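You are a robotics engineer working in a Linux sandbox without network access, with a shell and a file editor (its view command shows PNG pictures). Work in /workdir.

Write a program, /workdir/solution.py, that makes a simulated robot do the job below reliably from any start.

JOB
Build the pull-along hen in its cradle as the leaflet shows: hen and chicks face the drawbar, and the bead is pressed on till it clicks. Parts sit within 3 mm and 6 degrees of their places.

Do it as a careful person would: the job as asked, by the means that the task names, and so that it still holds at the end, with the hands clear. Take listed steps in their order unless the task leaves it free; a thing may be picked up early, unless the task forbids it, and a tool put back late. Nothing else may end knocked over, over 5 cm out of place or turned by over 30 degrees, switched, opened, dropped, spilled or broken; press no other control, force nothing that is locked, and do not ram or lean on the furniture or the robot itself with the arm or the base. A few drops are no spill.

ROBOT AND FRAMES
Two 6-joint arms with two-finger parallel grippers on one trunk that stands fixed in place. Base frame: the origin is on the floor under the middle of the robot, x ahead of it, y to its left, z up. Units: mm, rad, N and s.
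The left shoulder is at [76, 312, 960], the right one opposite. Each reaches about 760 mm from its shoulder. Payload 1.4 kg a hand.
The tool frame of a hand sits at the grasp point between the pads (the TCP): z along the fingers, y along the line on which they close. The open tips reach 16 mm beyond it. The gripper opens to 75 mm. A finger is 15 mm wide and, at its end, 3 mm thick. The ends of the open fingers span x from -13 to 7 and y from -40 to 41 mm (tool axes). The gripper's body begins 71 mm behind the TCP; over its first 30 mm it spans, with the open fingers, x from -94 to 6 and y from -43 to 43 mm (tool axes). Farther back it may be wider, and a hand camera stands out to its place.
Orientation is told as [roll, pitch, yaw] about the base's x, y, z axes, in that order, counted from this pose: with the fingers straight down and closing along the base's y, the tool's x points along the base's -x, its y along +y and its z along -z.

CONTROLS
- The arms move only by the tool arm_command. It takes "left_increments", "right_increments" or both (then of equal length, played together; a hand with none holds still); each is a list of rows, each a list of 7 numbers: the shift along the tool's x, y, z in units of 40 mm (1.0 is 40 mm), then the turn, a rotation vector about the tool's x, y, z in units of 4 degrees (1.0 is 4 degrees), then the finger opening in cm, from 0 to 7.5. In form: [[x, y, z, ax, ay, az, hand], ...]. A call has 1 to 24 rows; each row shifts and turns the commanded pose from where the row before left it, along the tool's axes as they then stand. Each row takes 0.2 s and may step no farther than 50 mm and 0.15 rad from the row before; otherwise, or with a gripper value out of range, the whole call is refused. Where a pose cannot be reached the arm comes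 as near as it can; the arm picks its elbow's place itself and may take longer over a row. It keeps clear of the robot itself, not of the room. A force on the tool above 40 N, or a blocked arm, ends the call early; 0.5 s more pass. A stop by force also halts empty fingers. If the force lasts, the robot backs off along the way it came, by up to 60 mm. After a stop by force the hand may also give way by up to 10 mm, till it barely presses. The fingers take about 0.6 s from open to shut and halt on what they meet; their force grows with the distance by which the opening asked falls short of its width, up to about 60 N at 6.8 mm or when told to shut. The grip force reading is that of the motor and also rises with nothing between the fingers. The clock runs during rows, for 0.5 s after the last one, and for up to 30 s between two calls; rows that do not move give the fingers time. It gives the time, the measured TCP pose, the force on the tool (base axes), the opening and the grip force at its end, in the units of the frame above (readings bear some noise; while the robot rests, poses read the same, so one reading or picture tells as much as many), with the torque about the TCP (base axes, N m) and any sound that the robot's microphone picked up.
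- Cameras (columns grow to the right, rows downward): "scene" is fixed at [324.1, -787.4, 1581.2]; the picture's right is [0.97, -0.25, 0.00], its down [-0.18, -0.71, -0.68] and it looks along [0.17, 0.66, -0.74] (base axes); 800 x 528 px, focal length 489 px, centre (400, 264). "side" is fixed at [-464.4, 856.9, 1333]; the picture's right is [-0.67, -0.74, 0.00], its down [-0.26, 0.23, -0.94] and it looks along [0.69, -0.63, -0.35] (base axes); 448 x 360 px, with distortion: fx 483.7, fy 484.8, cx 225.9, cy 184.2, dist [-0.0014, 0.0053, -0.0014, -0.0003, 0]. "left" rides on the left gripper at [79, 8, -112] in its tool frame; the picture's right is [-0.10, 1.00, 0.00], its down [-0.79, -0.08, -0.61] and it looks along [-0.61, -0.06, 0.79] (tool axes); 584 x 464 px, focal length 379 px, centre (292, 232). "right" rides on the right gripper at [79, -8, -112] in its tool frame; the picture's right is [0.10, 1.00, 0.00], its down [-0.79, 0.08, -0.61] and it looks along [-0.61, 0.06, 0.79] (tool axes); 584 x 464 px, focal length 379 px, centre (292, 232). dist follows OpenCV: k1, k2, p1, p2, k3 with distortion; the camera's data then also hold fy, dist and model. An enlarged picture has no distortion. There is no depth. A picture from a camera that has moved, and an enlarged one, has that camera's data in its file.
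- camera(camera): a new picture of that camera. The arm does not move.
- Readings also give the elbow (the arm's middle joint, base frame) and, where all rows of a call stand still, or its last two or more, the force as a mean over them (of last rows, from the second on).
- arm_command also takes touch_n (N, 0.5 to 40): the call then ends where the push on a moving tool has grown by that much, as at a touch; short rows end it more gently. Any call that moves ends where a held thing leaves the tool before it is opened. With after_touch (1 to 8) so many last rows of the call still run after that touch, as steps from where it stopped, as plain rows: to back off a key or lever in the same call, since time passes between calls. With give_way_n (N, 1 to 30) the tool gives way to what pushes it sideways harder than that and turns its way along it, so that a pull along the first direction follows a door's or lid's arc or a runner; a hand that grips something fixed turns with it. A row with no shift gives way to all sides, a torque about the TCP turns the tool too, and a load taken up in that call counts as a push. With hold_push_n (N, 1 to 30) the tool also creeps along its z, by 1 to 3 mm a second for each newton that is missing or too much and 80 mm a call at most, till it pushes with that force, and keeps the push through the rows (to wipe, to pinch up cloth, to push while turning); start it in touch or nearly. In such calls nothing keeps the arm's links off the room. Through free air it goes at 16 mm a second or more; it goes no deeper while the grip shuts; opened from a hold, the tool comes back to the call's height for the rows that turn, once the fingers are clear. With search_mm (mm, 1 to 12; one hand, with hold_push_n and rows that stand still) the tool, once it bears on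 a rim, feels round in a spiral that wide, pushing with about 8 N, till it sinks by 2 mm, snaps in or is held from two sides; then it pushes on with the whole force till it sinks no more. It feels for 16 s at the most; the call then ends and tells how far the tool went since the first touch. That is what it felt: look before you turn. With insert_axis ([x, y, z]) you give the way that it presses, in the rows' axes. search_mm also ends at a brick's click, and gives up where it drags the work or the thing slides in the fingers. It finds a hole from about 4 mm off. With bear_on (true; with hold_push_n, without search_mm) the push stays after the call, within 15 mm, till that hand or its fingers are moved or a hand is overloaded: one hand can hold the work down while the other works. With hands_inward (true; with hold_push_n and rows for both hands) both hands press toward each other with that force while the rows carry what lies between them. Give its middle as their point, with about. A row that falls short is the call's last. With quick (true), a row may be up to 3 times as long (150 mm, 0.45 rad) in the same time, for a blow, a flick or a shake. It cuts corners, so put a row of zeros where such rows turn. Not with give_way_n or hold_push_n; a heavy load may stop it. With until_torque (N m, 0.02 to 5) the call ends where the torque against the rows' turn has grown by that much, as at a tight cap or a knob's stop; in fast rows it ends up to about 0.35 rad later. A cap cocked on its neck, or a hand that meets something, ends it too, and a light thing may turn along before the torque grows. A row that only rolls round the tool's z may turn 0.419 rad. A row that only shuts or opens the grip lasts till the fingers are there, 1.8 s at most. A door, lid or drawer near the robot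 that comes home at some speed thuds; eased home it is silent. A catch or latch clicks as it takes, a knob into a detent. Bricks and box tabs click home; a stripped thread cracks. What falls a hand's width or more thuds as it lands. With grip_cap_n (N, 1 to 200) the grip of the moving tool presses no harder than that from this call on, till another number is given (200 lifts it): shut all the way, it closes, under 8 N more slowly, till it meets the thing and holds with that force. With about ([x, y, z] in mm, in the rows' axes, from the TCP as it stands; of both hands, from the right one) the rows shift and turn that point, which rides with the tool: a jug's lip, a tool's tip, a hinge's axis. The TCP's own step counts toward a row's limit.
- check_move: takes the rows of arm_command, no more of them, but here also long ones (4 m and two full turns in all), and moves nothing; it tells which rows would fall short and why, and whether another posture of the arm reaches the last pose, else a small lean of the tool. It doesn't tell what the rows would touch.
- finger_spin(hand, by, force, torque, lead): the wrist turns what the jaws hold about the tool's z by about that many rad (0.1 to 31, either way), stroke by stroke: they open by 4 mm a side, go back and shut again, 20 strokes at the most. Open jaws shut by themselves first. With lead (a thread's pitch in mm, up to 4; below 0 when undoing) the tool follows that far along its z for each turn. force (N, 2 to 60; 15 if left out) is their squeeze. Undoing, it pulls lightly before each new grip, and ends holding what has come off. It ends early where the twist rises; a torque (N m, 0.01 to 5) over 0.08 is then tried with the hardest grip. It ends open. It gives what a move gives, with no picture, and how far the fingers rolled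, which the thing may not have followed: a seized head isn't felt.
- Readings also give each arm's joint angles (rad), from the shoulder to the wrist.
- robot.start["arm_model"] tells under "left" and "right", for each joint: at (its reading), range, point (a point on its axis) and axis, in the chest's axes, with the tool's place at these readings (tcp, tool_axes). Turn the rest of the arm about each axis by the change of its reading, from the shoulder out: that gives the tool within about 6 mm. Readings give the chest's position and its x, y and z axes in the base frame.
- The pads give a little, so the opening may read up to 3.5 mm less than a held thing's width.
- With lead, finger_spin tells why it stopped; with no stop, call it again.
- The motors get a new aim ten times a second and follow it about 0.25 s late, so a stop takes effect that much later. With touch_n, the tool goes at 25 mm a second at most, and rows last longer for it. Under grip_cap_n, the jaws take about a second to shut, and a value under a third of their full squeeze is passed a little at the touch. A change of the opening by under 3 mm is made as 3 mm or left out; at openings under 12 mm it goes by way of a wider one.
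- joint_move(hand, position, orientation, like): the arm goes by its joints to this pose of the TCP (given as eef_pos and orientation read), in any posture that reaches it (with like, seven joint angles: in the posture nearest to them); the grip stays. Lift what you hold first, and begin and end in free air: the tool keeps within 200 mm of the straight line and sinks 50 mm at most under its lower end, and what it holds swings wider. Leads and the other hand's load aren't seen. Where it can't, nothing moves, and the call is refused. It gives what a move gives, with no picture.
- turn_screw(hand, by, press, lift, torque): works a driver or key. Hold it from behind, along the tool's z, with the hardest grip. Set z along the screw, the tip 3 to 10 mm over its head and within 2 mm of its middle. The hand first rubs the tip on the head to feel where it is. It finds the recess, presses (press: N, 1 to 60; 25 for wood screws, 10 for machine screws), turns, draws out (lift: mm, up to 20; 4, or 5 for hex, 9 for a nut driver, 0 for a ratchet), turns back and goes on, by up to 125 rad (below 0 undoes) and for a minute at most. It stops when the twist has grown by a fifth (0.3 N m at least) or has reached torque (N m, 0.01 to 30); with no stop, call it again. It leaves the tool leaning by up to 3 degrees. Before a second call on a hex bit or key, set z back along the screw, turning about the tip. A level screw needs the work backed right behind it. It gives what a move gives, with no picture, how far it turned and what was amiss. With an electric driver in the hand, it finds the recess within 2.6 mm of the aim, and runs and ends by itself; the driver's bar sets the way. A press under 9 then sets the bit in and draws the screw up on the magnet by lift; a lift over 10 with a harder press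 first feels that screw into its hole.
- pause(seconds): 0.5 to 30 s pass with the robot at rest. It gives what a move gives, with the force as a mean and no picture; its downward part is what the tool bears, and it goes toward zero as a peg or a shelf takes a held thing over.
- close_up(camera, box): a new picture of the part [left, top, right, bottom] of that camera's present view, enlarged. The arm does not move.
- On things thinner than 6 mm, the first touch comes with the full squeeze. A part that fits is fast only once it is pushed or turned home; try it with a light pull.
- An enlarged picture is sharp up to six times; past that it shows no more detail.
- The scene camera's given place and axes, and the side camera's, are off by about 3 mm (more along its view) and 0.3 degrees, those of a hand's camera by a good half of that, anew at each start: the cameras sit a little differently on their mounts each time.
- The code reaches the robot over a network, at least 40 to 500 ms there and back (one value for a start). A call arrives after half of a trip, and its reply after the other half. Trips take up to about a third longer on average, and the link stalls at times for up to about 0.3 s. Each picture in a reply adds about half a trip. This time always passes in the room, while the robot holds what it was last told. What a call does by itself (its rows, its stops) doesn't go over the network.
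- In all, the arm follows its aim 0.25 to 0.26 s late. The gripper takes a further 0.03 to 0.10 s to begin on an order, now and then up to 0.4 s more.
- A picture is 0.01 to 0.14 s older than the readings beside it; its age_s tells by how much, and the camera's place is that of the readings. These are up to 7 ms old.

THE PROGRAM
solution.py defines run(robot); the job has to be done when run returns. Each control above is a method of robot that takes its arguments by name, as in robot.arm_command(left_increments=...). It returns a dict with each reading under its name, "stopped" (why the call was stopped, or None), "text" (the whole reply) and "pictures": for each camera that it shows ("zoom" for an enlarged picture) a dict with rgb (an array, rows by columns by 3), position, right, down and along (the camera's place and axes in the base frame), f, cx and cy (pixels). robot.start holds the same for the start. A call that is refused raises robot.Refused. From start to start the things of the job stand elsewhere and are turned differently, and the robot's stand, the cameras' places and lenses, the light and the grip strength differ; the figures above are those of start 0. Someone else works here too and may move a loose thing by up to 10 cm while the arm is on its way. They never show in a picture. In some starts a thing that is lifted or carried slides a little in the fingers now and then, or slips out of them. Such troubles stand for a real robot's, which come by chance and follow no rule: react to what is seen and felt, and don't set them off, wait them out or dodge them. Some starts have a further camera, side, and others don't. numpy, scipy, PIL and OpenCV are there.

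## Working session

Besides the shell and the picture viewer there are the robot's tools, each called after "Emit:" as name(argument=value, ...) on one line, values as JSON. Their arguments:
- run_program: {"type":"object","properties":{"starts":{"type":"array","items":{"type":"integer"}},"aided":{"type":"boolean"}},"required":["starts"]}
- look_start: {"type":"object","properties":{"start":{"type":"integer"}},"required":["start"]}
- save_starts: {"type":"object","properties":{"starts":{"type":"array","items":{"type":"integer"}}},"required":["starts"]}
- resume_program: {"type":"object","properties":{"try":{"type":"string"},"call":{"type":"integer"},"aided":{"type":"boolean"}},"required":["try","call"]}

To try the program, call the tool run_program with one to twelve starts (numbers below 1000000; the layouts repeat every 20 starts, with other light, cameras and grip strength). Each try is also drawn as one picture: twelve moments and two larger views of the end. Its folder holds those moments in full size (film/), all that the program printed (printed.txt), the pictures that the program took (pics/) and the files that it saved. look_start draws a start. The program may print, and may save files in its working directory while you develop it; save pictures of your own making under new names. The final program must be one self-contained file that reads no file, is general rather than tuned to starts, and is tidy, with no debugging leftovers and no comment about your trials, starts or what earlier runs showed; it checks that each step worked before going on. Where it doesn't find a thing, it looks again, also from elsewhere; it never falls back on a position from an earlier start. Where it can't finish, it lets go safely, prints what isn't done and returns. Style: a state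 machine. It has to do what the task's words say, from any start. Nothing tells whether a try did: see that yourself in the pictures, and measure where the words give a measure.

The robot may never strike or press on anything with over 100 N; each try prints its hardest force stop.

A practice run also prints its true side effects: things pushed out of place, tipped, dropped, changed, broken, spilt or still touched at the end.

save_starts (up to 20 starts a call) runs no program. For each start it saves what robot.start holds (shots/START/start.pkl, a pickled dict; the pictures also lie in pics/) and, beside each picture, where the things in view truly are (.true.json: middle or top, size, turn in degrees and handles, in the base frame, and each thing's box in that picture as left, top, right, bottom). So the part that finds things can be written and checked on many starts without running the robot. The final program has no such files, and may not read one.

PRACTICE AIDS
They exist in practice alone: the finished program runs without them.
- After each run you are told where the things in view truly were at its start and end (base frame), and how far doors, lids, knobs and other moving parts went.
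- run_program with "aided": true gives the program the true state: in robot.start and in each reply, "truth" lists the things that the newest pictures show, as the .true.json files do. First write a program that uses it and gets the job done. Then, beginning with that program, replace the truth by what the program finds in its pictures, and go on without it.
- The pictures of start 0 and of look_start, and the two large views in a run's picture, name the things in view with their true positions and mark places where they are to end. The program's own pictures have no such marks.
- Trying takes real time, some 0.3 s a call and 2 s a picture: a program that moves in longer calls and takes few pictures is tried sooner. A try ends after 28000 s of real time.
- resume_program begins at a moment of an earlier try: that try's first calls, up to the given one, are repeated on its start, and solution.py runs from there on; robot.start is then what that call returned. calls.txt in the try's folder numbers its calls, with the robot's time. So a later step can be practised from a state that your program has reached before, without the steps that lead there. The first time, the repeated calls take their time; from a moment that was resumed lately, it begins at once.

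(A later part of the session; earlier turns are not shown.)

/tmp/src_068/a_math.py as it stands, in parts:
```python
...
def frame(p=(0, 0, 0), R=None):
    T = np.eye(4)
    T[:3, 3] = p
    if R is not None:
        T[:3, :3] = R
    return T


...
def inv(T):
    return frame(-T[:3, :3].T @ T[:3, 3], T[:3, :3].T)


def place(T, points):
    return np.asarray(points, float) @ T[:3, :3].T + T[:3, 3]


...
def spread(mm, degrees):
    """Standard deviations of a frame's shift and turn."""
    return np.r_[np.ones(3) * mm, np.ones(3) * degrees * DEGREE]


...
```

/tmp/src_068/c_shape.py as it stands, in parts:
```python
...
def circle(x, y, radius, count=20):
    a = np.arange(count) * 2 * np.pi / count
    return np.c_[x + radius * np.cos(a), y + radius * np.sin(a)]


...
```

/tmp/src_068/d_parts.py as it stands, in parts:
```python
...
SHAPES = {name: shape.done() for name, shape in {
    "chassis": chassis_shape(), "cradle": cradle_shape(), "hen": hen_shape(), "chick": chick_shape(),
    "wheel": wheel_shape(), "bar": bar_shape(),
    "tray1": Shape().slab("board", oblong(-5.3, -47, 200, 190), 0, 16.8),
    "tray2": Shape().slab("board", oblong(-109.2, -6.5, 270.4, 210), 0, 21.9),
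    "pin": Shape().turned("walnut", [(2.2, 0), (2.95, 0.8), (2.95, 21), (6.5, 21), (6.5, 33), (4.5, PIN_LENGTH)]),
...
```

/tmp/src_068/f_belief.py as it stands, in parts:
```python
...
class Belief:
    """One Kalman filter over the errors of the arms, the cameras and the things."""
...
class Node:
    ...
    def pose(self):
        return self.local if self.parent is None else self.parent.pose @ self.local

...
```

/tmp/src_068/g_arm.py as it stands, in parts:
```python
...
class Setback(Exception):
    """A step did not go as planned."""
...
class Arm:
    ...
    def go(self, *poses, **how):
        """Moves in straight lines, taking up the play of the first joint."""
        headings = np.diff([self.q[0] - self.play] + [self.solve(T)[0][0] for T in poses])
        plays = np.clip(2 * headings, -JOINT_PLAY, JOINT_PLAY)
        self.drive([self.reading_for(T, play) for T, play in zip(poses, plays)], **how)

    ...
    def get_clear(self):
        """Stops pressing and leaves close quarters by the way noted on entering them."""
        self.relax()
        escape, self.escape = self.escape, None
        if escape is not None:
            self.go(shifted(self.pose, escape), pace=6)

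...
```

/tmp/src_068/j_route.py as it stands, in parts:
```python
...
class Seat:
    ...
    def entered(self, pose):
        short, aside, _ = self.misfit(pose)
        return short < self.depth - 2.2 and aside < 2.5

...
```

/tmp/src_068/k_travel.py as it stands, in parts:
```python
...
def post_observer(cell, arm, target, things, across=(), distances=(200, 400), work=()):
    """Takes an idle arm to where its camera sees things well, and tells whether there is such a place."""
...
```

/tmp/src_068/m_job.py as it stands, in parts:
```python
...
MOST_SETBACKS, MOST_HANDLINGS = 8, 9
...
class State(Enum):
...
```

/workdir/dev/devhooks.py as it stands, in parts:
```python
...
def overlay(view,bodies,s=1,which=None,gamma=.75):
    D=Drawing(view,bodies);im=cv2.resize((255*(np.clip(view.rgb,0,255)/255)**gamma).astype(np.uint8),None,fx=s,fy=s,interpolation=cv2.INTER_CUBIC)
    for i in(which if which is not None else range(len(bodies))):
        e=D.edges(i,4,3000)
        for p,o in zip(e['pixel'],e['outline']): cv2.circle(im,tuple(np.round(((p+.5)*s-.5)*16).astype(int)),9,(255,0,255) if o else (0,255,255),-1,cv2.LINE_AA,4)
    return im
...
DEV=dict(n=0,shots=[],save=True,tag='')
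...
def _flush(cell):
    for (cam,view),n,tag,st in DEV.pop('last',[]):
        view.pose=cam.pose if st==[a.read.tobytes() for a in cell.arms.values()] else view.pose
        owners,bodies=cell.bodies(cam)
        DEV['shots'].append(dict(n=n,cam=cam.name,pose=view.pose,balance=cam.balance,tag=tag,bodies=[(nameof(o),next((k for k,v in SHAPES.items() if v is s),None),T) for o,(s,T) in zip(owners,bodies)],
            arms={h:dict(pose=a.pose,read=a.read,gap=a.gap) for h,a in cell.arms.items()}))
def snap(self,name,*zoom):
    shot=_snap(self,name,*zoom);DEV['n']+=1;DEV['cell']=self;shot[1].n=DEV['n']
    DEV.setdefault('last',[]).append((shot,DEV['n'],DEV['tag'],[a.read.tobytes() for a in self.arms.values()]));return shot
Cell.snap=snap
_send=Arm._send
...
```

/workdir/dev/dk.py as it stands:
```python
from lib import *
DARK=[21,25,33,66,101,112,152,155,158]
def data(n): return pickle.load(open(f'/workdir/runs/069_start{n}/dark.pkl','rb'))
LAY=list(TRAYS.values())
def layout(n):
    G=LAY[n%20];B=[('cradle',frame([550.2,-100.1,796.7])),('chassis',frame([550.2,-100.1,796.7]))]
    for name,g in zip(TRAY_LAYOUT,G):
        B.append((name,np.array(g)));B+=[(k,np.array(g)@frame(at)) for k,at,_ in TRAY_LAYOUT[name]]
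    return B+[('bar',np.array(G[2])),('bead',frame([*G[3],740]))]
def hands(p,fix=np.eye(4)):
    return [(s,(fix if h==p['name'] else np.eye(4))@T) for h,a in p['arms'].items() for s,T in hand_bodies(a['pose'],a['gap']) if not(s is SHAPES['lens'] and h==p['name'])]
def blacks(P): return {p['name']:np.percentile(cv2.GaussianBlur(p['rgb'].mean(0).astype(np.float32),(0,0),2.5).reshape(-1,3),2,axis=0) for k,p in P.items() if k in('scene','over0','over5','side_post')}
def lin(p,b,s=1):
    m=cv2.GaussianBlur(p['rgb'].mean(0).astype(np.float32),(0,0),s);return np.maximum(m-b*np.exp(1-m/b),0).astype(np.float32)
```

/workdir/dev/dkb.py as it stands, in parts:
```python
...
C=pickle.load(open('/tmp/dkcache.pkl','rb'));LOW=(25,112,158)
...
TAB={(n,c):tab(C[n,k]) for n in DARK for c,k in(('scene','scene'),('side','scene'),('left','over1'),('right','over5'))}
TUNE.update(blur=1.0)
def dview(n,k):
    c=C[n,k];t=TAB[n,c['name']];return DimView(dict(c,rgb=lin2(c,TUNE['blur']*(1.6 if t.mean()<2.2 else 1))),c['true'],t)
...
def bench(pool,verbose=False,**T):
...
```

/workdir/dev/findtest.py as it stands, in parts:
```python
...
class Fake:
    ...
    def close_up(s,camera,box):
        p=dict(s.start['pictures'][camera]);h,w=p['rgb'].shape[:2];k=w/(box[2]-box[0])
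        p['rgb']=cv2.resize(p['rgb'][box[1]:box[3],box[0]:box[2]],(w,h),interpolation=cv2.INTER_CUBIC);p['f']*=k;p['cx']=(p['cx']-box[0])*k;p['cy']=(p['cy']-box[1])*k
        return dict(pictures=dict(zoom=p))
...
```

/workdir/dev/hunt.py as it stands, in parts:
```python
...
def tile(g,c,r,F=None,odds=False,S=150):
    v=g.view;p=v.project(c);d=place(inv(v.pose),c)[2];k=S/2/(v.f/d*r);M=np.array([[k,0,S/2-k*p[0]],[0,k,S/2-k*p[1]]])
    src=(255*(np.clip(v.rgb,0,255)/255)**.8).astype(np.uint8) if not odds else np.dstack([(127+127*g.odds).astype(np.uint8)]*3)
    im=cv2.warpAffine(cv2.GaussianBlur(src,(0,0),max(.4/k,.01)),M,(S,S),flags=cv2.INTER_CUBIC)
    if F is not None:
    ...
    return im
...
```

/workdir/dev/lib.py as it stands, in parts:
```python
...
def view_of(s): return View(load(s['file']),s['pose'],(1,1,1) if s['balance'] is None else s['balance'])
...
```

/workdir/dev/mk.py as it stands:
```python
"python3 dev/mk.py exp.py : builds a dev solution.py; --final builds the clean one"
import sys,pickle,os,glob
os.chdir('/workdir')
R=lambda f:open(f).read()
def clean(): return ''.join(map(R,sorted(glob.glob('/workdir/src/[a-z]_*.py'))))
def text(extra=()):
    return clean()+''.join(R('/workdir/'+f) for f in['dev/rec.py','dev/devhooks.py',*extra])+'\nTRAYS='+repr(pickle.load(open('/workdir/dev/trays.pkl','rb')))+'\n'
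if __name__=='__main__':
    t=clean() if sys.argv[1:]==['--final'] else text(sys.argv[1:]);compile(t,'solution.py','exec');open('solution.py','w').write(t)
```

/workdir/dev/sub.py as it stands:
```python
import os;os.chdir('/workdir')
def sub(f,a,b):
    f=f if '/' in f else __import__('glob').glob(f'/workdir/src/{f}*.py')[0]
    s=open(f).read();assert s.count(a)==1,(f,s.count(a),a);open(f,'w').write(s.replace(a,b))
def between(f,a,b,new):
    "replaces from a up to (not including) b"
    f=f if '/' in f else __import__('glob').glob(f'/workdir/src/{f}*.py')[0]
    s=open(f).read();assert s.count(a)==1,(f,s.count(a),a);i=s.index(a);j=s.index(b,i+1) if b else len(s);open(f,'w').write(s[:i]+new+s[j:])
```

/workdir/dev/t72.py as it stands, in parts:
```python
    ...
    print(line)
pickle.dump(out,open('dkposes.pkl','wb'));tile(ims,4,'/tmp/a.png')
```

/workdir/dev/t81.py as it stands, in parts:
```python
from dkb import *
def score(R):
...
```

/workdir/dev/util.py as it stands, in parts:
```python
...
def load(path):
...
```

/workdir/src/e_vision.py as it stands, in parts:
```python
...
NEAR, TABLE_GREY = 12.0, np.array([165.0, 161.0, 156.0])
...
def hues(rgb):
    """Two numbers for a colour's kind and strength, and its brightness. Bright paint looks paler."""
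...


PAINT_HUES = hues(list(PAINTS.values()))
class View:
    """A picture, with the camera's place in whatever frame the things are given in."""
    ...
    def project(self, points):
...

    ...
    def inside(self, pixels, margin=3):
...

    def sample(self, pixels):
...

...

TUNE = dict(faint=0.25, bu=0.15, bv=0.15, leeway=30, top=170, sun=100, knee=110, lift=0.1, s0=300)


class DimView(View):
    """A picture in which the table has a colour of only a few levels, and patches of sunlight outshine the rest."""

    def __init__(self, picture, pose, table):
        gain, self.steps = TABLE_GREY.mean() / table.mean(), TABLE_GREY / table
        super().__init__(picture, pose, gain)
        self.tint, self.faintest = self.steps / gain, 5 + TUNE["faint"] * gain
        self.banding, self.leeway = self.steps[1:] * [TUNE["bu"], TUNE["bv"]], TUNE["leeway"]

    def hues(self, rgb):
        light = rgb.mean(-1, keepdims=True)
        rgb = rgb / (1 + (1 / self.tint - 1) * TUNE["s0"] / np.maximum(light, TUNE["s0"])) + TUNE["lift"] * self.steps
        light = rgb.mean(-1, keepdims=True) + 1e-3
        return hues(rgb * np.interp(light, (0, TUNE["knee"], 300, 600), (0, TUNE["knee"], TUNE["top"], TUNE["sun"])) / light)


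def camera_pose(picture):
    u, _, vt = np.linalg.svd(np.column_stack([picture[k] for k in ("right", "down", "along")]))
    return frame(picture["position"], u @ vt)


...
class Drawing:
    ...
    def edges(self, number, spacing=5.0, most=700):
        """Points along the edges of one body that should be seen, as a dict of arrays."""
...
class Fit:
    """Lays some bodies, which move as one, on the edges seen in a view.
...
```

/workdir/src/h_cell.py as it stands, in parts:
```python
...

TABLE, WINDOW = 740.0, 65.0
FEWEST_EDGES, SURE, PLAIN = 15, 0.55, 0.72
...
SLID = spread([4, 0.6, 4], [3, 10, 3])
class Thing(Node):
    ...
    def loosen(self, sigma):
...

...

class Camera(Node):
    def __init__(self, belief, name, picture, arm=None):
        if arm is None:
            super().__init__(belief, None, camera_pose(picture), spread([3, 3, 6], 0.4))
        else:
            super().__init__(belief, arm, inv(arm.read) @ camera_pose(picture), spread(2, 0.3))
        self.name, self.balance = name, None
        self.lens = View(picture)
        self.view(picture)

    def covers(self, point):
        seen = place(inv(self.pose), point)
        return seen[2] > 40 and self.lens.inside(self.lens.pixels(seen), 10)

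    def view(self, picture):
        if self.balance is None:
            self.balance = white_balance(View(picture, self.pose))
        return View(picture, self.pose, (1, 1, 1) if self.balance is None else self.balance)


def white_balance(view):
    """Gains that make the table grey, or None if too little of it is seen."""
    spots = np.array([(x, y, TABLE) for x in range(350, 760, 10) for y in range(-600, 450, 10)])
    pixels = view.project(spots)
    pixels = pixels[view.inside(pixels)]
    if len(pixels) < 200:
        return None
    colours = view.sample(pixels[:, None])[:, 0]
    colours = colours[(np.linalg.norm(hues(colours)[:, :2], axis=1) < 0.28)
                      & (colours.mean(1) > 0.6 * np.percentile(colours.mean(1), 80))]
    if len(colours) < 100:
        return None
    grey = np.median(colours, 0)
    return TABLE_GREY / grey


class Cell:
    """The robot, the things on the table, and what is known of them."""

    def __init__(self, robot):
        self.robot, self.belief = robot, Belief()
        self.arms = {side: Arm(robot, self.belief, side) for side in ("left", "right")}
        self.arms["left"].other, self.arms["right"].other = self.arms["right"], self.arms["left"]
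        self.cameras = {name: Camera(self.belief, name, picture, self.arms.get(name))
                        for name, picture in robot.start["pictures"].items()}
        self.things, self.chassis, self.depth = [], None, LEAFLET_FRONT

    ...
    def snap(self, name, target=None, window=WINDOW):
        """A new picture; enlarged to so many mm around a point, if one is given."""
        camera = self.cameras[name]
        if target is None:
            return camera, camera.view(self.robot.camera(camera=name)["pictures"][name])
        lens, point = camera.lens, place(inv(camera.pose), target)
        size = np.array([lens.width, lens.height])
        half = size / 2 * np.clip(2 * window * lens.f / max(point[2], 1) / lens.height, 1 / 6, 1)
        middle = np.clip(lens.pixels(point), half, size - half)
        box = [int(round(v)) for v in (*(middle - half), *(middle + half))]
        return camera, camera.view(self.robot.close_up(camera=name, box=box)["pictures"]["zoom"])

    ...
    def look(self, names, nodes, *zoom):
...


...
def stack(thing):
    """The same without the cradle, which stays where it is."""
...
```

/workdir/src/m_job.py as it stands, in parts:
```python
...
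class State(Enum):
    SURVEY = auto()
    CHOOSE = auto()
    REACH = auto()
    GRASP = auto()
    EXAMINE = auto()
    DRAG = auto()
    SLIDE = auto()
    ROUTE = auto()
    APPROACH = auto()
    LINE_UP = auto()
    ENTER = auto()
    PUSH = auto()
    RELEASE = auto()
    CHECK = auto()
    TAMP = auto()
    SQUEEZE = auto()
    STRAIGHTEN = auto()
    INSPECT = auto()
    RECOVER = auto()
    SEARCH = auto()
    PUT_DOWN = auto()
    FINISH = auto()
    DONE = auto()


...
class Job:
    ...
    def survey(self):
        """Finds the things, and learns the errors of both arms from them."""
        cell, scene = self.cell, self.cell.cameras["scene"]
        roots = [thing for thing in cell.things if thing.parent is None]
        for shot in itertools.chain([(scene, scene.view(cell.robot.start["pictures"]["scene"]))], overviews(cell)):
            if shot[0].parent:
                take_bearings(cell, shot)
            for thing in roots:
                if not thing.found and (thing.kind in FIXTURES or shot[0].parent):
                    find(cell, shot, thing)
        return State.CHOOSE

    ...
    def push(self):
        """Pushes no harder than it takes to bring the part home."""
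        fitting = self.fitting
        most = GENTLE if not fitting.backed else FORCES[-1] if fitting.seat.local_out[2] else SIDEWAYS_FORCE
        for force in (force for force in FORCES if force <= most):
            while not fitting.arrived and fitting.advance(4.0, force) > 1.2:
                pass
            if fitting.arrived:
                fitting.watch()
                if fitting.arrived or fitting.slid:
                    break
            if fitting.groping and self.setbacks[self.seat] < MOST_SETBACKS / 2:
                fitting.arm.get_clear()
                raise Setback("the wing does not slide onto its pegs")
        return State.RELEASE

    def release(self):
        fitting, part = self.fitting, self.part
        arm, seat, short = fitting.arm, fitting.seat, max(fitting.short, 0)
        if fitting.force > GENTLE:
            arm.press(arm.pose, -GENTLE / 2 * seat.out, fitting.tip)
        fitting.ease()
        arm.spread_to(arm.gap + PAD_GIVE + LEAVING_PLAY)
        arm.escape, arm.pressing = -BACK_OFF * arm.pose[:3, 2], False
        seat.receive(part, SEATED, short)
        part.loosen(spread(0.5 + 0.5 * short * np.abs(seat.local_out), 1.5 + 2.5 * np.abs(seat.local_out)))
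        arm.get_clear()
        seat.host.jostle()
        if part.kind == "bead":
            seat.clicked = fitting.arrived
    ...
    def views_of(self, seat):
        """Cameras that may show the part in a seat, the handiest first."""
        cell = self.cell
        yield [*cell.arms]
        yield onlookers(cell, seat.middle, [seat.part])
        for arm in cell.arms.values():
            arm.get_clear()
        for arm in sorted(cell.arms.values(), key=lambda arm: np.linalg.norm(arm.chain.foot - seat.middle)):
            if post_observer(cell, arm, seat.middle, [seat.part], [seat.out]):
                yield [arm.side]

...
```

```bash
cd /workdir/dev; python3 - <<'E'
from sub import *
sub('m_','''                raise Setback("the wing does not slide onto its pegs")
        return State.RELEASE
''','''                raise Setback("the wing does not slide onto its pegs")
        return State.CONFIRM if fitting.groping and self.setbacks[self.seat] < MOST_SETBACKS / 2 else State.RELEASE

    def confirm(self):
        """Has the other hand's camera see the hidden wing on its pegs before it is let go."""
        fitting, part = self.fitting, self.part
        arm, seat = fitting.arm, fitting.seat
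        arm.other.get_clear()
        if post_observer(self.cell, arm.other, fitting.mouth, [part, seat.host], [seat.out], work=[arm.pose]):
            part.loosen(SLID / 2)
            seen = self.cell.look([*self.cell.arms], [*stack(seat.host), part], fitting.mouth)[-1]
            if seen and not seat.entered(part.pose):
                arm.get_clear()
                raise Setback("the wing has missed its pegs")
        return State.RELEASE
''')
sub('m_','''    PUSH = auto()
''','''    PUSH = auto()
    CONFIRM = auto()
''')
E
cat res; cat base.py | head -80; ls ../runs/071_start161/ck | sort -n | tr '\n' ' ' | tail -c 300
```

```text
#!/bin/sh
# dev/res RUN CALL [extra python] : builds a solution.py that resumes from a checkpoint
cd /workdir; cat > dev/_res.py <<EOF
DEV['stop']=1
def body(robot):
    job=restore(robot,'$1',$2);job.setbacks.clear()
    $3
    job.run(State.CHOOSE)
run=devrun(body)
EOF
dev/b _res
def loud(f,self):
    try: return f(self)
    except (ArithmeticError,LookupError,ValueError):
        import traceback;traceback.print_exc(file=sys.stdout);raise
def traced(name):
    f=getattr(Job,name)
    def g(self):
        t=time.process_time();DEV['tag']=self.cell.robot.tag=name+' '+(self.seat.name if self.seat else '')
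        if name=='choose' and DEV.get('ck',1) and hasattr(self.cell.robot,'log'): checkpoint(self,next((s.name for s in self.seats if not s.done),'end'))
        print(f'== {name} [{self.seat.name if self.seat else ""}] call {DEV.get("base",0)+len(self.cell.robot.log)-1} pic {DEV["n"]} cpu {t:.0f}');r=loud(f,self)
        if name in('choose','route') and r in(State.REACH,State.APPROACH):
            m=self.move;print('   ->',self.seat.name,m.arm.side,f'cost {m.cost:.1f}',('put '+m.seat.name+('' if m.seat is m.seat.whole else ' PERCH')+' '+str(six(offset(np.eye(4),m.pose)))) if m.grip is None else f'grip w {m.width:.1f} dir {(self.part.pose@m.grip)[:3,2]}'+(' MEET' if m.meeting is not None else ''))
        if name=='grasp': print('   in hand',six(offset(self.move.grip,inv(self.part.local))),'gap',round(self.move.arm.gap,1),'width',round(self.move.width,1))
        if name=='survey': print('   found',[(t.kind,t.pose[:3,3].round(1).tolist(),round(yaw_of(t.pose),1)) if t.found else t.kind+' MISSING' for t in self.cell.things if t.parent is None])
        if DEV.get('until') and name=='choose' and self.seat and self.seat.name==DEV['until']: return State.DONE
        if DEV.get('stop') and name=='recover' and sum(self.setbacks.values())>=DEV['stop']: return State.DONE
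        return r
    setattr(Job,name,g)
for s in State:
    if hasattr(Job,s.name.lower()): traced(s.name.lower())
def err6(seat,pose):
    rel=inv(seat.pose)@pose;return six(offset(np.eye(4),rel@inv(nearest_likeness(seat.kind,rel))))
def chassis6(cell): return six(cell.belief.x[cell.chassis.index])
_watch=Fitting.watch
def watch(self):
    try: _watch(self)
    finally: print('   watch',err6(self.seat,self.part.pose),'hold',six(offset(self.planned_hold,self.part.local)),'ch',chassis6(self.cell)[[0,1,4]])
Fitting.watch=watch
_adv=Fitting.advance
def adv(self,step,force):
    r=_adv(self,step,force);a=self.arm;print(f'   advance F {force} ->',err6(self.seat,self.part.pose),'read',np.array(a.robot.log[-1][2][a.side+'_ft_force']));return r
Fitting.advance=adv
_judge=Job.judge
def judge(self,seat,sides):
    r=_judge(self,seat,sides);print('   judge',seat.name,*sides,r and r.name,err6(seat,seat.part.pose));return r
Job.judge=judge
_settle=Arm.settle
def settle(self,*a,**k):
    n=len(self.robot.log);_settle(self,*a,**k);print(f'    # settle {self.side} {len(self.robot.log)-n} calls miss',self.miss(a[0],*a[2:3]))
Arm.settle=settle
_vp=viewpoint
def viewpoint(*a):
    r=_vp(*a);print(f'    # viewpoint {a[1].side} {r[1]:.2f}');return r
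_press=Arm.press
def press(self,T,force,point=(0,0,0),**k):
    _press(self,T,force,point,**k)
    if self.gap<3: print('   bear',self.side,round(np.linalg.norm(force),1),'miss',self.miss(T,point),'z',round(place(self.pose,point)[2],1),'dir',T[:3,2])
Arm.press=press
_study=study
def study(cell,part,*a):
    t=time.process_time();spot=place(part.pose,part.shape.middle);DEV['finds']=[];r=_study(cell,part,*a)
    far=lambda a,b:apart(a.pose@nearest_likeness(part.kind,inv(a.pose)@b.pose),b.pose)[1]>20
    print('TRUE STUDY',part.kind,'held' if part.holder else '',spot.round(),'pic',DEV['n'],r and f"-> {r.pivot[:3,3].round()} up {r.pose[2,:3]} sure {r.sureness:.2f} rival {max([f.merit/r.merit for f in DEV['finds'] if far(r,f)] or [0]):.2f}"+(f" moved {six(offset(part.pose,r.pose@inv(nearest_likeness(part.kind,inv(part.pose)@r.pose))))}" if part.holder else ''),f'cpu {time.process_time()-t:.0f}')
    if DEV['finds']:
        G=DEV['glimpses'];F=r or max(DEV['finds'],key=lambda f:f.merit);tiles=[]
        for g in G:
            v=g.view;c=F.pivot[:3,3];p=v.project(c);k=75/(v.f/place(inv(v.pose),c)[2]*(1.15*g.shape.radius+6));M=np.array([[k,0,75-k*p[0]],[0,k,75-k*p[1]]])
            im=cv2.warpAffine(cv2.GaussianBlur((255*(np.clip(v.rgb,0,255)/255)**.8).astype(np.uint8),(0,0),.4/abs(k)),M,(150,150));B=g.bodies+[(g.shape,F.pose)]
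            for q in Drawing(v,B,[len(B)-1],g.backdrop).edges(len(B)-1,4/abs(k),3000)['pixel']: cv2.circle(im,tuple(np.round((M@np.r_[q,1])*16).astype(int)),3,(255,0,255),-1,cv2.LINE_AA,4)
            tiles.append(im)
        im=np.hstack((tiles+[tiles[0]*0]*3)[:3]);cv2.putText(im,f"{DEV['n']} {r.sureness if r else -9:.2f}",(2,12),0,.45,(255,255,0));cv2.imwrite(f'study_{DEV["n"]:04d}.png',im[...,::-1])
    return r
_Fi=Finding.__init__
def Fi(self,glimpses,pivot):
    _Fi(self,glimpses,pivot);DEV['finds'].append(self);DEV['glimpses']=glimpses
Finding.__init__=Fi
17.pkl 56.pkl 107.pkl 156.pkl 194.pkl 235.pkl 306.pkl 363.pkl 431.pkl 496.pkl 533.pkl 539.pkl 577.pkl 617.pkl 701.pkl 721.pkl 762.pkl 784.pkl 
```

```bash
cd /workdir/dev; cat lib.py show.py; cat t76.py | head -30; grep -- '->' /tmp/t81.log; tail -14 /tmp/t81.log | cut -c1-250; grep -n "\.rgb\|hues(\|View(\|\.view(" ../src/*.py | grep -v "^../src/e_"
```

```text
"offline: loads the dev program's code (without experiment) and gives access to a run's shots"
import sys,os;sys.path.insert(0,'/workdir/dev')
from util import *
import mk
exec(mk.text())
def shots(run):
    "list of dicts: n, cam, view (View with estimated pose), bodies [(owner, shape name, pose)], arms"
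    S=pickle.load(open(f'/workdir/runs/{run}/shots.pkl','rb'));F=[c['file'] for c in calls(run) if c['file']];out={}
    for s in S:
        s['file']=F[s['n']-1];out[s['n']]=s
    return out
def view_of(s): return View(load(s['file']),s['pose'],(1,1,1) if s['balance'] is None else s['balance'])
def bodies_of(s): return [(SHAPES[n],T) for o,n,T in s['bodies'] if n]
"python3 show.py run out cols scale n[:u0,v0,u1,v1][r] ... ; r = raw"
from lib import *
run,out,cols,s=sys.argv[1],sys.argv[2],int(sys.argv[3]),float(sys.argv[4]);S=shots(run);ims=[]
for a in sys.argv[5:]:
    raw=a.endswith('r');a=a.rstrip('r').split(':');sh=S[int(a[0])];v=view_of(sh)
    im=overlay(v,bodies_of(sh),s,[] if raw else None)
    if a[1:]:
        u0,v0,u1,v1=[int(float(x)*s) for x in a[1].split(',')];im=im[v0:v1,u0:u1].copy()
    cv2.putText(im,f"{a[0]} {sh['cam']}",(4,14),0,.5,(255,255,0),1);ims.append(im)
tile(ims,cols,out)
from dkb import *
def refit(a):
    n,k=a;v=dview(n,k);c=C[n,k];B=[(SHAPES[x],P) for x,P in layout(n)];best=None
    starts=[c['true']]+([C[n,k[:-1]]['true']] if k[-1]=='z' else [C[n,k+'z']['true'],c['pose']] if k[0]=='o' else [])
    for j,s in enumerate(starts):
        v.pose=s
        for sg in[spread(3,3)]*(j==2)+[spread(4,1),spread(2,.5)]:
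            H=hands(c,v.pose@inv(c['pose']));f=Fit(v,B+H,range(1,len(B)-1),v.pose,np.diag(sg**2));v.pose=v.pose@inv(f.pose)@v.pose
        if best is None or f.support+f.detail>best[0]: best=(f.support+f.detail,v.pose,f.support)
    return best
with mp.Pool(2) as pool: R=pool.map(refit,list(C))
for key,r in zip(C,R): C[key]['true']=r[1]
for n in DARK: print(n,*[f'{k} {r[2]:.2f}' for (m,k),r in zip(C,R) if m==n])
pickle.dump(C,open('/tmp/dkcache.pkl','wb'))
with mp.Pool(2) as pool: t=time.time();bench(pool,True);print(time.time()-t)
   -> faint 0.8 0.314
   -> faint 1.2 0.215
{} n 307 found 0.87 missing 0.04 sup 0.83 err 0.35 >2: 0.05 rep 0.583 decoy 0.10 0.02 auc 0.980 | LOW found 0.58 missing 0.10 s
base 0.3589390054154733
{'faint': 0.8, 'bu': 0.3, 'bv': 0.3, 'leeway': 30, 'top': 130, 'sun': 100, 'knee': 110, 'lift': 0.1, 's0': 300, 'blur': 1.0} n 307 found 0.79 missing 0.06 sup 0.80 err 0.34 >2: 0.05 rep 0.586 decoy 0.05 0.01 auc 0.986 | LOW found 0.19 missing 0.31 s
   -> faint 0.8 0.314
{'faint': 1.2, 'bu': 0.3, 'bv': 0.3, 'leeway': 30, 'top': 130, 'sun': 100, 'knee': 110, 'lift': 0.1, 's0': 300, 'blur': 1.0} n 307 found 0.70 missing 0.10 sup 0.76 err 0.35 >2: 0.04 rep 0.582 decoy 0.02 0.00 auc 0.985 | LOW found 0.04 missing 0.62 s
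   -> faint 1.2 0.215
../src/h_cell.py:77:        self.lens = View(picture)
../src/h_cell.py:78:        self.view(picture)
../src/h_cell.py:86:            self.balance = white_balance(View(picture, self.pose))
../src/h_cell.py:87:        return View(picture, self.pose, (1, 1, 1) if self.balance is None else self.balance)
../src/h_cell.py:98:    colours = colours[(np.linalg.norm(hues(colours)[:, :2], axis=1) < 0.28)
../src/h_cell.py:140:            return camera, camera.view(self.robot.camera(camera=name)["pictures"][name])
../src/h_cell.py:146:        return camera, camera.view(self.robot.close_up(camera=name, box=box)["pictures"]["zoom"])
../src/i_find.py:45:        self.hues = self.view.hues(cv2.blur(self.view.rgb, (2, 2)))
../src/i_hunt.py:50:        colour, painted = view.hues(cv2.blur(view.rgb, (3, 3))), self.backdrop.paints[self.backdrop.face]
../src/k_travel.py:152:    view = View(lens, looking(eye, target))
../src/m_job.py:188:        for shot in itertools.chain([(scene, scene.view(cell.robot.start["pictures"]["scene"]))], overviews(cell)):
```

```bash
cd /workdir/dev; grep -n "PAINTS" -A6 ../src/c_shape.py | head -20; cat > t83.py <<'E'
from dkb import *
TUNE.update({'faint': 0.5, 'bu': 0.3, 'bv': 0.3, 'leeway': 30, 'top': 130, 'sun': 100, 'knee': 110, 'lift': 0.1, 's0': 300, 'blur': 1.0})
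ims=[]
for (n,k),c in C.items():
    v=View(dict(c,rgb=c['sum']),c['true']);L=layout(n);P=L[-1][1]@frame(SHAPES['bead'].middle);p=v.project(P[:3,3]);z=place(inv(v.pose),P[:3,3])[2]
    r=v.f/z*SHAPES['bead'].radius
    if z<0 or not v.inside(p,r) or r<9: continue
    v=dview(n,k);B=[(SHAPES[x],T) for x,T in L]+hands(c,v.pose@inv(c['pose']));i=len(L)-1
    f=Fit(v,B,[i],P,np.diag(spread([4,4,.5],1)**2))
    if f.expected<8: continue
    kk=60/(2*r);M=np.array([[kk,0,60-kk*p[0]],[0,kk,60-kk*p[1]]]);im=cv2.warpAffine(np.clip(v.rgb*v.tint,0,255).astype(np.uint8),M,(120,120))
    for q in f.drawing.edges(i,4,3000)['pixel']: cv2.circle(im,tuple(np.round((M@np.r_[q,1])*16).astype(int)),3,(255,0,255),-1,cv2.LINE_AA,4)
    cv2.putText(im,f"{n} {k[-3:]} {f.sureness:.2f}",(2,12),0,.4,(255,255,0));ims.append(im)
    m=f.drawing.owners[f.drawing.face]==i
    print(n,k,c['name'],round(r),f.expected,f'{f.support:.2f} {f.sureness:.2f}',np.median(v.hues(v.rgb[m]),0),np.median(v.rgb[m],0)/v.steps*v.tint,(f.pose-P)[:3,3])
print(PAINT_HUES[SHAPES['bead'].paints[0]])
tile(ims,10,'/tmp/a.png')
E
rm -f /tmp/a.png; OMP_NUM_THREADS=1 python3 t83.py
```

```text
5:PAINTS = {
6-    "green": (84, 120, 60), "red": (150, 38, 28), "walnut": (74, 44, 32),
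7-    "beech": (172, 122, 74), "birch": (160, 132, 88), "board": (150, 112, 64),
8-    "teal": (32, 94, 73), "orange": (172, 78, 22), "blue": (42, 58, 116),
9-    "yellow": (170, 138, 24), "bead": (52, 88, 118), "cradle": (140, 92, 54),
10-    "dark": (36, 34, 34),
11-}
12:PAINT_NAMES = list(PAINTS)
13-
14-
15-def inset(outline, by):
16-    """An outline with every side moved to its left."""
17-    along = unit(np.roll(outline, -1, 0) - outline)
18-    left = np.c_[-along[:, 1], along[:, 0]]
21 scene_ch scene 14 24 0.91 0.91 [-0.18 -0.4  55.39] [1.   1.52 0.96] [1.68 4.77 0.09]
21 scene_t1 scene 19 26 0.90 0.90 [-0.15 -0.5  59.46] [1.09 1.26 1.13] [1.72 5.18 0.1 ]
21 over0 left 16 22 0.57 0.57 [-0.13 -0.6  89.81] [1.78 2.4  1.66] [-4.02  2.95 -0.04]
21 over0z left 40 30 0.79 0.79 [-0.16 -0.69 85.12] [1.49 2.06 1.65] [7.87 2.94 0.02]
25 scene_ch scene 14 17 0.88 0.88 [-0.13 -0.49 61.38] [0.95 0.98 0.78] [-2.37 -4.73 -0.1 ]
25 scene_t1 scene 20 31 0.65 0.65 [-0.21 -0.72 82.32] [1.02 1.2  1.13] [-2.35 -5.57 -0.11]
25 over0 left 15 22 0.80 0.80 [ -0.33  -0.46 112.47] [0.34 0.58 0.16] [-1.47 -0.05 -0.01]
25 over0z left 35 23 0.89 0.89 [ -0.26  -0.99 115.09] [0.35 0.64 0.33] [-3.01 -6.36  0.04]
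33 scene_t1 scene 19 23 0.84 0.84 [-0.13 -0.46 60.78] [1.07 1.64 1.5 ] [-2.52 -0.41 -0.01]
33 over0 left 15 32 0.88 0.88 [-0.16 -0.48 62.85] [1.33 1.3  1.11] [-2.79  1.81 -0.06]
66 scene_ch scene 14 23 0.36 0.36 [-0.02 -0.07 40.59] [2.08 1.84 0.86] [ 3.91 -1.02 -0.01]
66 scene_t1 scene 21 26 0.28 0.28 [-0.01 -0.03 37.18] [1.73 1.58 0.76] [ 4.36 -1.99 -0.02]
66 over0 left 15 18 0.55 0.55 [-0.15 -0.57 75.57] [1.37 1.59 1.13] [-2.81 -1.36  0.  ]
101 scene_t1 scene 19 26 0.35 0.35 [-0.09 -0.56 89.66] [1.74 1.64 1.41] [-3.57  0.8  -0.01]
101 over0 left 16 24 0.69 0.69 [-0.2  -0.55 73.49] [1.59 1.88 1.46] [-0.07  2.12 -0.01]
101 over0z left 38 29 0.90 0.90 [-0.19 -0.73 81.19] [1.6  1.88 1.73] [ 1.51  6.03 -0.01]
112 scene_ch scene 14 30 0.53 0.53 [-0.1  -0.34 66.99] [1.3  1.57 1.24] [4.4  0.71 0.03]
112 scene_t1 scene 20 24 0.86 0.86 [-0.19 -0.42 55.4 ] [0.99 1.24 1.09] [10.66  1.22  0.06]
112 over0 left 15 23 0.57 0.57 [ -0.19  -0.16 118.99] [1.77 1.28 1.02] [ 1.14 -0.56  0.01]
112 over0z left 37 19 0.57 0.57 [ -0.14   0.04 125.46] [2.74 2.02 1.14] [-0.17 -0.15 -0.  ]
152 scene_ch scene 14 24 0.35 0.35 [-0.06 -0.32 93.29] [2.54 2.36 1.45] [0.87 0.88 0.02]
152 scene_t1 scene 20 26 0.44 0.44 [-0.07 -0.34 77.06] [2.24 2.03 1.25] [1.18 0.14 0.  ]
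152 over0 left 15 25 0.25 0.25 [ -0.03  -0.17 111.  ] [4.17 3.54 1.49] [-0.63  1.97 -0.02]
152 over0z left 36 25 0.42 0.42 [-0.1  -0.56 65.25] [1.28 1.37 1.25] [ 8.28  5.91 -0.01]
155 scene_ch scene 13 15 0.71 0.71 [-0.17 -0.5  73.78] [1.21 1.88 1.24] [ 1.58 -3.36 -0.08]
155 scene_t1 scene 20 33 0.90 0.90 [-0.2  -0.55 63.92] [1.07 1.86 1.12] [ 1.52 -2.57 -0.06]
155 over0 left 15 8 0.73 0.73 [-0.09 -0.27 61.83] [1.83 1.37 0.73] [-1.35  1.89 -0.02]
155 over0z left 36 15 0.67 0.67 [-0.13 -0.08 40.7 ] [1.37 1.29 0.31] [-3.1   0.75 -0.02]
158 scene_ch scene 15 31 0.79 0.79 [-0.13 -0.48 60.96] [1.28 1.3  0.98] [-2.37 -7.95 -0.12]
158 scene_t1 scene 21 26 1.00 1.00 [-0.2  -0.5  62.05] [1.18 1.56 1.03] [-2.64 -7.83 -0.12]
158 scene_post scene 35 19 0.79 0.79 [-0.16 -0.56 62.7 ] [1.21 1.41 1.07] [-2.27 -7.9  -0.1 ]
158 over5 right 15 27 0.97 0.97 [-0.14 -0.48 57.77] [0.79 1.   0.69] [-2.16 -5.46 -0.12]
[ 0.02  0.01 34.67]
```

View /tmp/a.png

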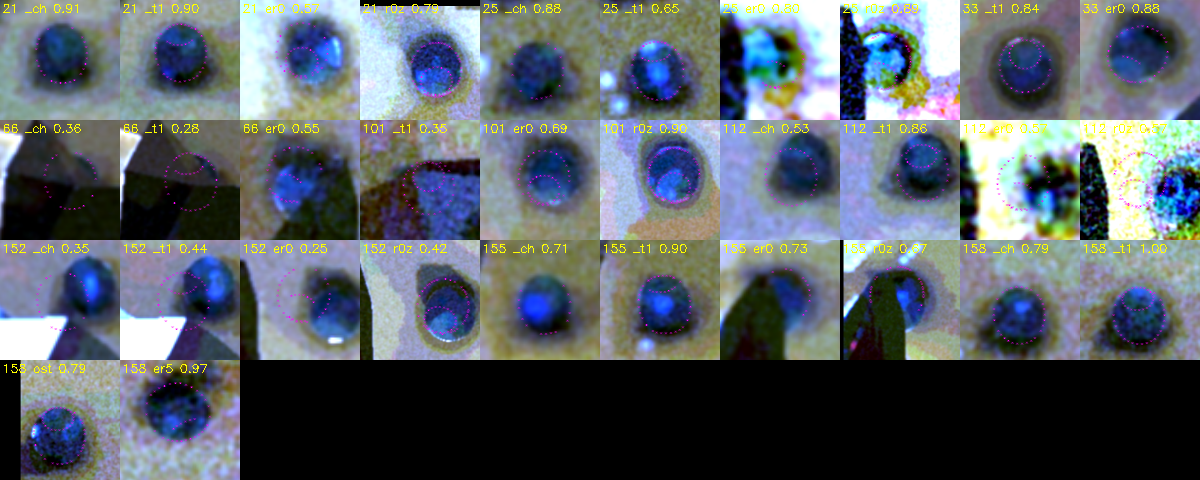

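```bash
cd /workdir/dev; grep -- '->' /tmp/t81.log | tr '\n' ' '; pkill -f t81.py; python3 - <<'E'
from sub import *
s=open('/workdir/src/e_vision.py').read()
a=s.index('TUNE = dict');b=s.index('def camera_pose')
s=s[:a]+'''class DimView(View):
    """A picture in which the table has a colour of only a few levels, and patches of sunlight outshine the rest."""

    leeway = 30.0

    def __init__(self, picture, pose, table):
        gain, self.steps = TABLE_GREY.mean() / table.mean(), TABLE_GREY / table
        super().__init__(picture, pose, gain)
        self.cast = gain / self.steps
        self.faintest, self.banding = 5 + 2.8 * np.sqrt(gain), 0.3 * self.steps[1:]

    def hues(self, rgb):
        """Only what lies in the shade has the room's colour cast."""
        shade = 300 / np.maximum(rgb.mean(-1, keepdims=True), 300)
        rgb = rgb / (1 + shade * (self.cast - 1)) + 0.1 * self.steps
        light = rgb.mean(-1, keepdims=True)
        return hues(rgb * np.interp(light, (0, 110, 300, 600), (0, 110, 130, 100)) / light)


'''+s[b:]
open('/workdir/src/e_vision.py','w').write(s)
s=open('/workdir/src/h_cell.py').read()
a=s.index('class Camera(Node)');b=s.index('class Cell')
s=s[:a]+'''class Camera(Node):
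    """A camera, and the gains that make the table grey in its pictures."""

    frames = 1

    def __init__(self, belief, name, picture, arm=None):
        if arm is None:
            super().__init__(belief, None, camera_pose(picture), spread([3, 3, 6], 0.4))
        else:
            super().__init__(belief, arm, inv(arm.read) @ camera_pose(picture), spread(2, 0.3))
        self.name, self.balance = name, None
        self.lens = View(picture)
        self.view([picture])

    def covers(self, point):
        seen = place(inv(self.pose), point)
        return seen[2] > 40 and self.lens.inside(self.lens.pixels(seen), 10)

    def view(self, pictures):
        if self.balance is None:
            colours = table_colours(View(pictures[0], self.pose), 80, np.inf)
            colours = colours[np.linalg.norm(hues(colours)[:, :2], axis=1) < 0.28]
            self.balance = TABLE_GREY / np.median(colours, 0) if len(colours) >= 100 else None
        return View(pictures[0], self.pose, (1, 1, 1) if self.balance is None else self.balance)


class DimCamera(Camera):
    """A camera in a room so dim that a view takes the mean of several pictures. Their grain lifts the black."""

    def __init__(self, belief, name, picture, arm=None):
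        blue = cv2.GaussianBlur(picture["rgb"][..., 2].astype(np.float32), (0, 0), 2.5)
        self.black, self.tables = max(float(np.percentile(blue, 4)), 0.1), []
        self.frames = int(np.clip((self.black / 0.15) ** 2, 5, 16))
        super().__init__(belief, name, picture, arm)

    def developed(self, pictures, blur):
        mean = cv2.GaussianBlur(np.mean([picture["rgb"] for picture in pictures], 0, np.float32), (0, 0), blur)
        return dict(pictures[-1], rgb=np.maximum(mean - self.black * np.exp(1 - mean / self.black), 0))

    def view(self, pictures):
        """The table's hue is taken from the first picture of it, and its brightness from the later ones."""
        colours = table_colours(View(self.developed(pictures, 2), self.pose), 75, 1.4)
        if len(colours):
            self.tables.append(np.maximum(colours.mean(0), 0.1))
        tables = np.array(self.tables or [np.full(3, DIM / 6)])
        level = np.median(tables.mean(1)[len(tables) > 1:])
        table = level * tables[0] / tables[0].mean()
        return DimView(self.developed(pictures, 1.0 if level > 2.2 else 1.6), self.pose, table)


def table_colours(view, percentile, brightest):
    """The colours that a view shows of the bare table, which is about as bright as a percentile of its top."""
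    pixels = view.project(np.array([(x, y, TABLE) for x in range(350, 760, 10) for y in range(-600, 450, 10)]))
    pixels = pixels[view.inside(pixels)]
    if len(pixels) < 200:
        return np.zeros((0, 3))
    colours = view.sample(pixels[:, None])[:, 0]
    light = colours.mean(1) / max(np.percentile(colours.mean(1), percentile), 0.01)
    return colours[(light > 0.6) & (light < brightest)]


'''+s[b:]
open('/workdir/src/h_cell.py','w').write(s)
sub('h_','TABLE, WINDOW = 740.0, 65.0','TABLE, WINDOW, DIM = 740.0, 65.0, 30.0')
sub('h_','''        self.cameras = {name: Camera(self.belief, name, picture, self.arms.get(name))
                        for name, picture in robot.start["pictures"].items()}
''','''        pictures = robot.start["pictures"]
        kind = DimCamera if table_colours(View(pictures["scene"]), 75, 1.4).mean() < DIM else Camera
        self.cameras = {name: kind(self.belief, name, pictures[name], self.arms.get(name)) for name in pictures}
''')
sub('h_','''camera.view(self.robot.camera(camera=name)["pictures"][name])''','''camera.view([self.robot.camera(camera=name)["pictures"][name] for _ in frames])''')
sub('h_','''camera.view(self.robot.close_up(camera=name, box=box)["pictures"]["zoom"])''','''camera.view([self.robot.close_up(camera=name, box=box)["pictures"]["zoom"] for _ in frames])''')
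sub('h_','''        camera = self.cameras[name]
        if target is None:''','''        camera = self.cameras[name]
        frames = range(camera.frames)
        if target is None:''')
sub('m_','''        cell, scene = self.cell, self.cell.cameras["scene"]
''','''        cell = self.cell
''')
sub('m_','''[(scene, scene.view(cell.robot.start["pictures"]["scene"]))]''','''[cell.snap("scene")]''')
E
cat > t84.py <<'E'
from lib import *
import glob
# black, frames and table level from start pictures; level of all saved starts
lv=[]
for n in range(80):
    S=pickle.load(open(f'/workdir/shots/{n}/start.pkl','rb'));lv.append((round(float(table_colours(View(S['pictures']['scene']),75,1.4).mean())),n))
print(sorted(lv)[:14])
C=pickle.load(open('/tmp/dkcache.pkl','rb'))
for n in [21,25,33,66,101,112,152,155,158,171]:
    d=glob.glob(f'/workdir/runs/0[67][91]_start{n}')[-1];o=[]
    for name,k in(('scene','scene'),('left','over0'),('right','over5'),('side','side_post')):
        f=f'{d}/pics/000_{name}.png'
        if not os.path.exists(f): continue
        c=DimCamera(Belief(),name,load(f));o.append(f"{name} b {c.black:.2f}/{1.1*float(np.ravel(C[n,k]['black'])[-1]) if (n,k) in C else 0:.2f} N {c.frames} {np.array(c.tables).round(1)}")
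    print(n,*o)
E
python3 t84.py
```

```text
   -> faint 0.8 0.314    -> faint 1.2 0.215    -> bu 0.45 0.359 [(4, 25), (5, 21), (5, 33), (7, 66), (111, 6), (127, 2), (127, 24), (128, 60), (129, 19), (129, 70), (131, 55), (133, 44), (133, 48), (134, 42)]
21
25
33
66
101
112
152
155
158
171 scene b 0.16/0.00 N 5 [[6.7 4.4 1.8]] left b 0.39/0.00 N 6 [[5.1 3.8 1.4]] right b 0.65/0.00 N 16 [[6.1 4.  1.7]] side b 0.64/0.00 N 16 [[5.4 4.1 2. ]]
```

```bash
cd /workdir/dev; cat > t84.py <<'E'
from lib import *
import glob
C=pickle.load(open('/tmp/dkcache.pkl','rb'))
for n in [21,25,33,66,101,112,152,155,158]:
    o=[]
    for name,k in(('scene','scene'),('left','over0'),('right','over5'),('side','side_post')):
        f=glob.glob(f'/workdir/runs/*_start{n}/pics/000_{name}.png')+glob.glob(f'/workdir/shots/{n}/pics/*{name}.png')
        if not f: continue
        c=DimCamera(Belief(),name,load(f[0]));o.append(f"{name} b {c.black:.2f}/{1.1*float(np.ravel(C[n,k]['black'])[-1]) if (n,k) in C else 0:.2f} N {c.frames} {np.array(c.tables).round(1)}")
    print(n,*o)
print(C[21,'scene']['black'])
E
python3 t84.py; cat util.py | head -40
```

```text
21 scene b 0.30/0.39 N 5 [[7.  4.7 2. ]] left b 0.53/0.67 N 12 [[10.6  8.   3.4]] right b 0.61/0.71 N 16 [[7.  4.6 1.7]] side b 0.67/0.82 N 16 [[8.8 5.9 2.5]]
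25 scene b 0.32/0.44 N 5 [[5.6 3.4 1.4]] left b 0.25/0.31 N 5 [[3.  2.2 1. ]] right b 0.25/0.30 N 5 [[5.2 3.5 1.3]] side b 0.52/0.60 N 12 [[4.8 3.3 1.5]]
33 scene b 0.17/0.21 N 5 [[6.7 4.9 2.6]] left b 0.23/0.26 N 5 [[6.9 4.4 2.2]] right b 0.61/0.62 N 16 [[6.6 4.7 2.5]] side b 0.83/1.08 N 16 [[6.8 4.8 2.6]]
66 scene b 0.30/0.33 N 5 [[10.8  7.6  3.2]] left b 0.39/0.49 N 6 [[7.  4.7 1.9]] right b 0.37/0.27 N 5 [[8.9 5.8 2. ]] side b 0.69/0.76 N 16 [[7.8 5.2 2. ]]
101 scene b 0.48/0.67 N 10 [[5.4 3.9 1.8]] left b 0.33/0.44 N 5 [[11.2  8.1  3.7]] right b 0.22/0.26 N 5 [[4.4 3.1 1.3]] side b 0.20/0.25 N 5 [[5.3 3.5 1.4]]
112 scene b 0.33/0.40 N 5 [[6.3 4.5 2.3]] left b 0.79/0.98 N 16 [[7.3 5.4 3.2]] right b 0.65/0.73 N 16 [[5.6 3.9 2.1]] side b 0.24/0.25 N 5 [[4.5 3.2 1.7]]
152 scene b 0.18/0.25 N 5 [[6.5 4.9 2. ]] left b 0.25/0.37 N 5 [[6.2 5.  2.1]] right b 0.29/0.34 N 5 [[8.6 5.7 2. ]] side b 0.54/0.79 N 12 [[6.3 5.7 3.2]]
155 scene b 0.31/0.41 N 5 [[7.5 5.2 2. ]] left b 0.19/0.24 N 5 [[8.6 5.5 1.9]] right b 0.58/0.66 N 14 [[8.4 5.  1.9]] side b 0.71/0.81 N 16 [[7.3 4.8 2. ]]
158 scene b 0.47/0.63 N 9 [[7.7 4.6 1.8]] left b 0.70/0.90 N 16 [[5.5 4.3 2.1]] right b 0.55/0.66 N 13 [[5.3 3.5 1.5]] side b 0.53/0.60 N 12 [[6.2 4.8 2.1]]
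0.35883817076683044
import json,glob,pickle,numpy as np,cv2
from PIL import Image
np.set_printoptions(precision=2,suppress=True,linewidth=200)
NAMES=['ch0','ch1','ch2','ch3','hen','bar','fa','fb','wa','wb','ca','cb','wh','pin']
def load(path):
    p=json.load(open(path.replace('.png','.json')))
    for k in('position','right','down','along'): p[k]=np.array(p[k],float)
    p['rgb']=np.array(Image.open(path).convert('RGB'));return p
def zoom(st,n): return load(sorted(glob.glob(f'/workdir/runs/006_start{st}/pics/*_zoom.png'))[NAMES.index(n)])
def proj(p,P):
    q=np.asarray(P,float)-p['position'];z=q@p['along']
    return np.stack([p['cx']+p['f']*(q@p['right'])/z,p['cy']+p['f']*(q@p['down'])/z],-1)
def back(p,uv,O,n):
    uv=np.atleast_2d(uv);d=np.outer((uv[:,0]-p['cx'])/p['f'],p['right'])+np.outer((uv[:,1]-p['cy'])/p['f'],p['down'])+p['along']
    t=((np.asarray(O)-p['position'])@n)/(d@n);return p['position']+d*t[:,None]
def rect(p,O,a,b,ar,br,s=6,grid=10,gamma=.8):
    A=np.arange(ar[0],ar[1],1/s);B=np.arange(br[1],br[0],-1/s)
    P=np.asarray(O)+A[None,:,None]*np.asarray(a)+B[:,None,None]*np.asarray(b)
    uv=(proj(p,P)-.5).astype(np.float32)
    im=cv2.remap(p['rgb'],uv[...,0],uv[...,1],cv2.INTER_CUBIC)
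    im=(255*(im/255.)**gamma).astype(np.uint8);o=im.copy()
    for x in range(int(np.ceil(ar[0]/grid))*grid,int(ar[1])+1,grid):
        u=int(round((x-ar[0])*s));cv2.line(o,(u,0),(u,im.shape[0]),(0,255,255),1)
    for y in range(int(np.ceil(br[0]/grid))*grid,int(br[1])+1,grid):
        v=int(round((br[1]-y)*s));cv2.line(o,(0,v),(im.shape[1],v),(0,255,255),1)
    im=cv2.addWeighted(im,.72,o,.28,0)
    for x in range(int(np.ceil(ar[0]/grid))*grid,int(ar[1])+1,grid): cv2.putText(im,str(x),(int((x-ar[0])*s)+2,12),0,.38,(255,255,0),1)
    for y in range(int(np.ceil(br[0]/grid))*grid,int(br[1])+1,grid): cv2.putText(im,str(y),(2,int((br[1]-y)*s)-2),0,.38,(255,255,0),1)
    return im
def tile(ims,cols,out):
    w=max(i.shape[1] for i in ims);h=max(i.shape[0] for i in ims)
    W=np.zeros((h*((len(ims)+cols-1)//cols),w*cols,3),np.uint8)
    for k,i in enumerate(ims): W[(k//cols)*h:(k//cols)*h+i.shape[0],(k%cols)*w:(k%cols)*w+i.shape[1]]=i
    Image.fromarray(W).save(out)
def truth(st):
    d={}
    for x in json.load(open(f'/workdir/shots/{st%20}/pics/000_scene.true.json'))['things']: d.setdefault(x['name'],[]).append(x)
    return d
def Rz(a):
    a=np.radians(a);return np.array([[np.cos(a),-np.sin(a),0],[np.sin(a),np.cos(a),0],[0,0,1]])
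```

```bash
cd /workdir/dev; python3 - <<'E'
from sub import *
sub('h_','max(float(np.percentile(blue, 4)), 0.1)','max(1.25 * float(np.percentile(blue, 4)), 0.1)')
sub('h_','(self.black / 0.15) ** 2, 5, 16','(self.black / 0.19) ** 2, 6, 16')
s=open('devhooks.py').read()
s=s.replace("balance=cam.balance,tag=tag,","balance=cam.balance,tag=tag,dim=getattr(view,'dim',None),")
s=s.replace("shot[1].n=DEV['n']\n","shot[1].n=DEV['n']\n    if isinstance(shot[1],DimView): shot[1].dim=dict(last=getattr(self.robot,'npic',0),frames=shot[0].frames,black=shot[0].black,table=TABLE_GREY/shot[1].steps)\n")
open('devhooks.py','w').write(s)
s=open('lib.py').read()
s=s.replace("        s['file']=F[s['n']-1];out","        if s.get('dim'): s['files']=F[s['dim']['last']-s['dim']['frames']:s['dim']['last']]\n        s['file']=F[s['n']-1];out")
s=s.replace("def view_of(s): return","def view_of(s):\n    if s.get('dim'):\n        d=s['dim'];c=DimCamera.__new__(DimCamera);c.black=d['black'];return DimView(c.developed([load(f) for f in s['files']],1.0 if d['table'].mean()>2.2 else 1.6),s['pose'],d['table'])\n    return")
open('lib.py','w').write(s)
s=open('devhooks.py').read()
s=s.replace("np.clip(view.rgb,0,255)/255)**gamma","np.clip(view.rgb/getattr(view,'cast',1)/np.maximum(view.rgb.max(2,keepdims=True)/255,1),0,255)/255)**gamma")
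open('devhooks.py','w').write(s)
s=open('dkb.py').read()
s=s.replace("TUNE.update(blur=1.0)","TUNE=dict(blur=1.0)")
open('dkb.py','w').write(s)
E
cat full.py; cat > t85.py <<'E'
from dkb import *
with mp.Pool(2) as pool: bench(pool)
E
OMP_NUM_THREADS=1 OPENBLAS_NUM_THREADS=1 python3 t85.py; (cat full.py; echo "DEV['until']='front right wheel'") > first.py; ./b first; df -h /workdir | tail -1
```

```text
DEV['stop']=99
run=devrun(lambda robot:Job(robot).run())
/dev/vda        252G   24G   58G  30% /
Traceback (most recent call last):
  File "<stdin>", line 4, in <module>
FileNotFoundError: [Errno 2] No such file or directory: 'devhooks.py'
Traceback (most recent call last):
  File "/workdir/dev/t85.py", line 1, in <module>
    from dkb import *
  File "/workdir/dev/dkb.py", line 12, in <module>
    TUNE.update(blur=1.0)
    ^^^^
NameError: name 'TUNE' is not defined
```

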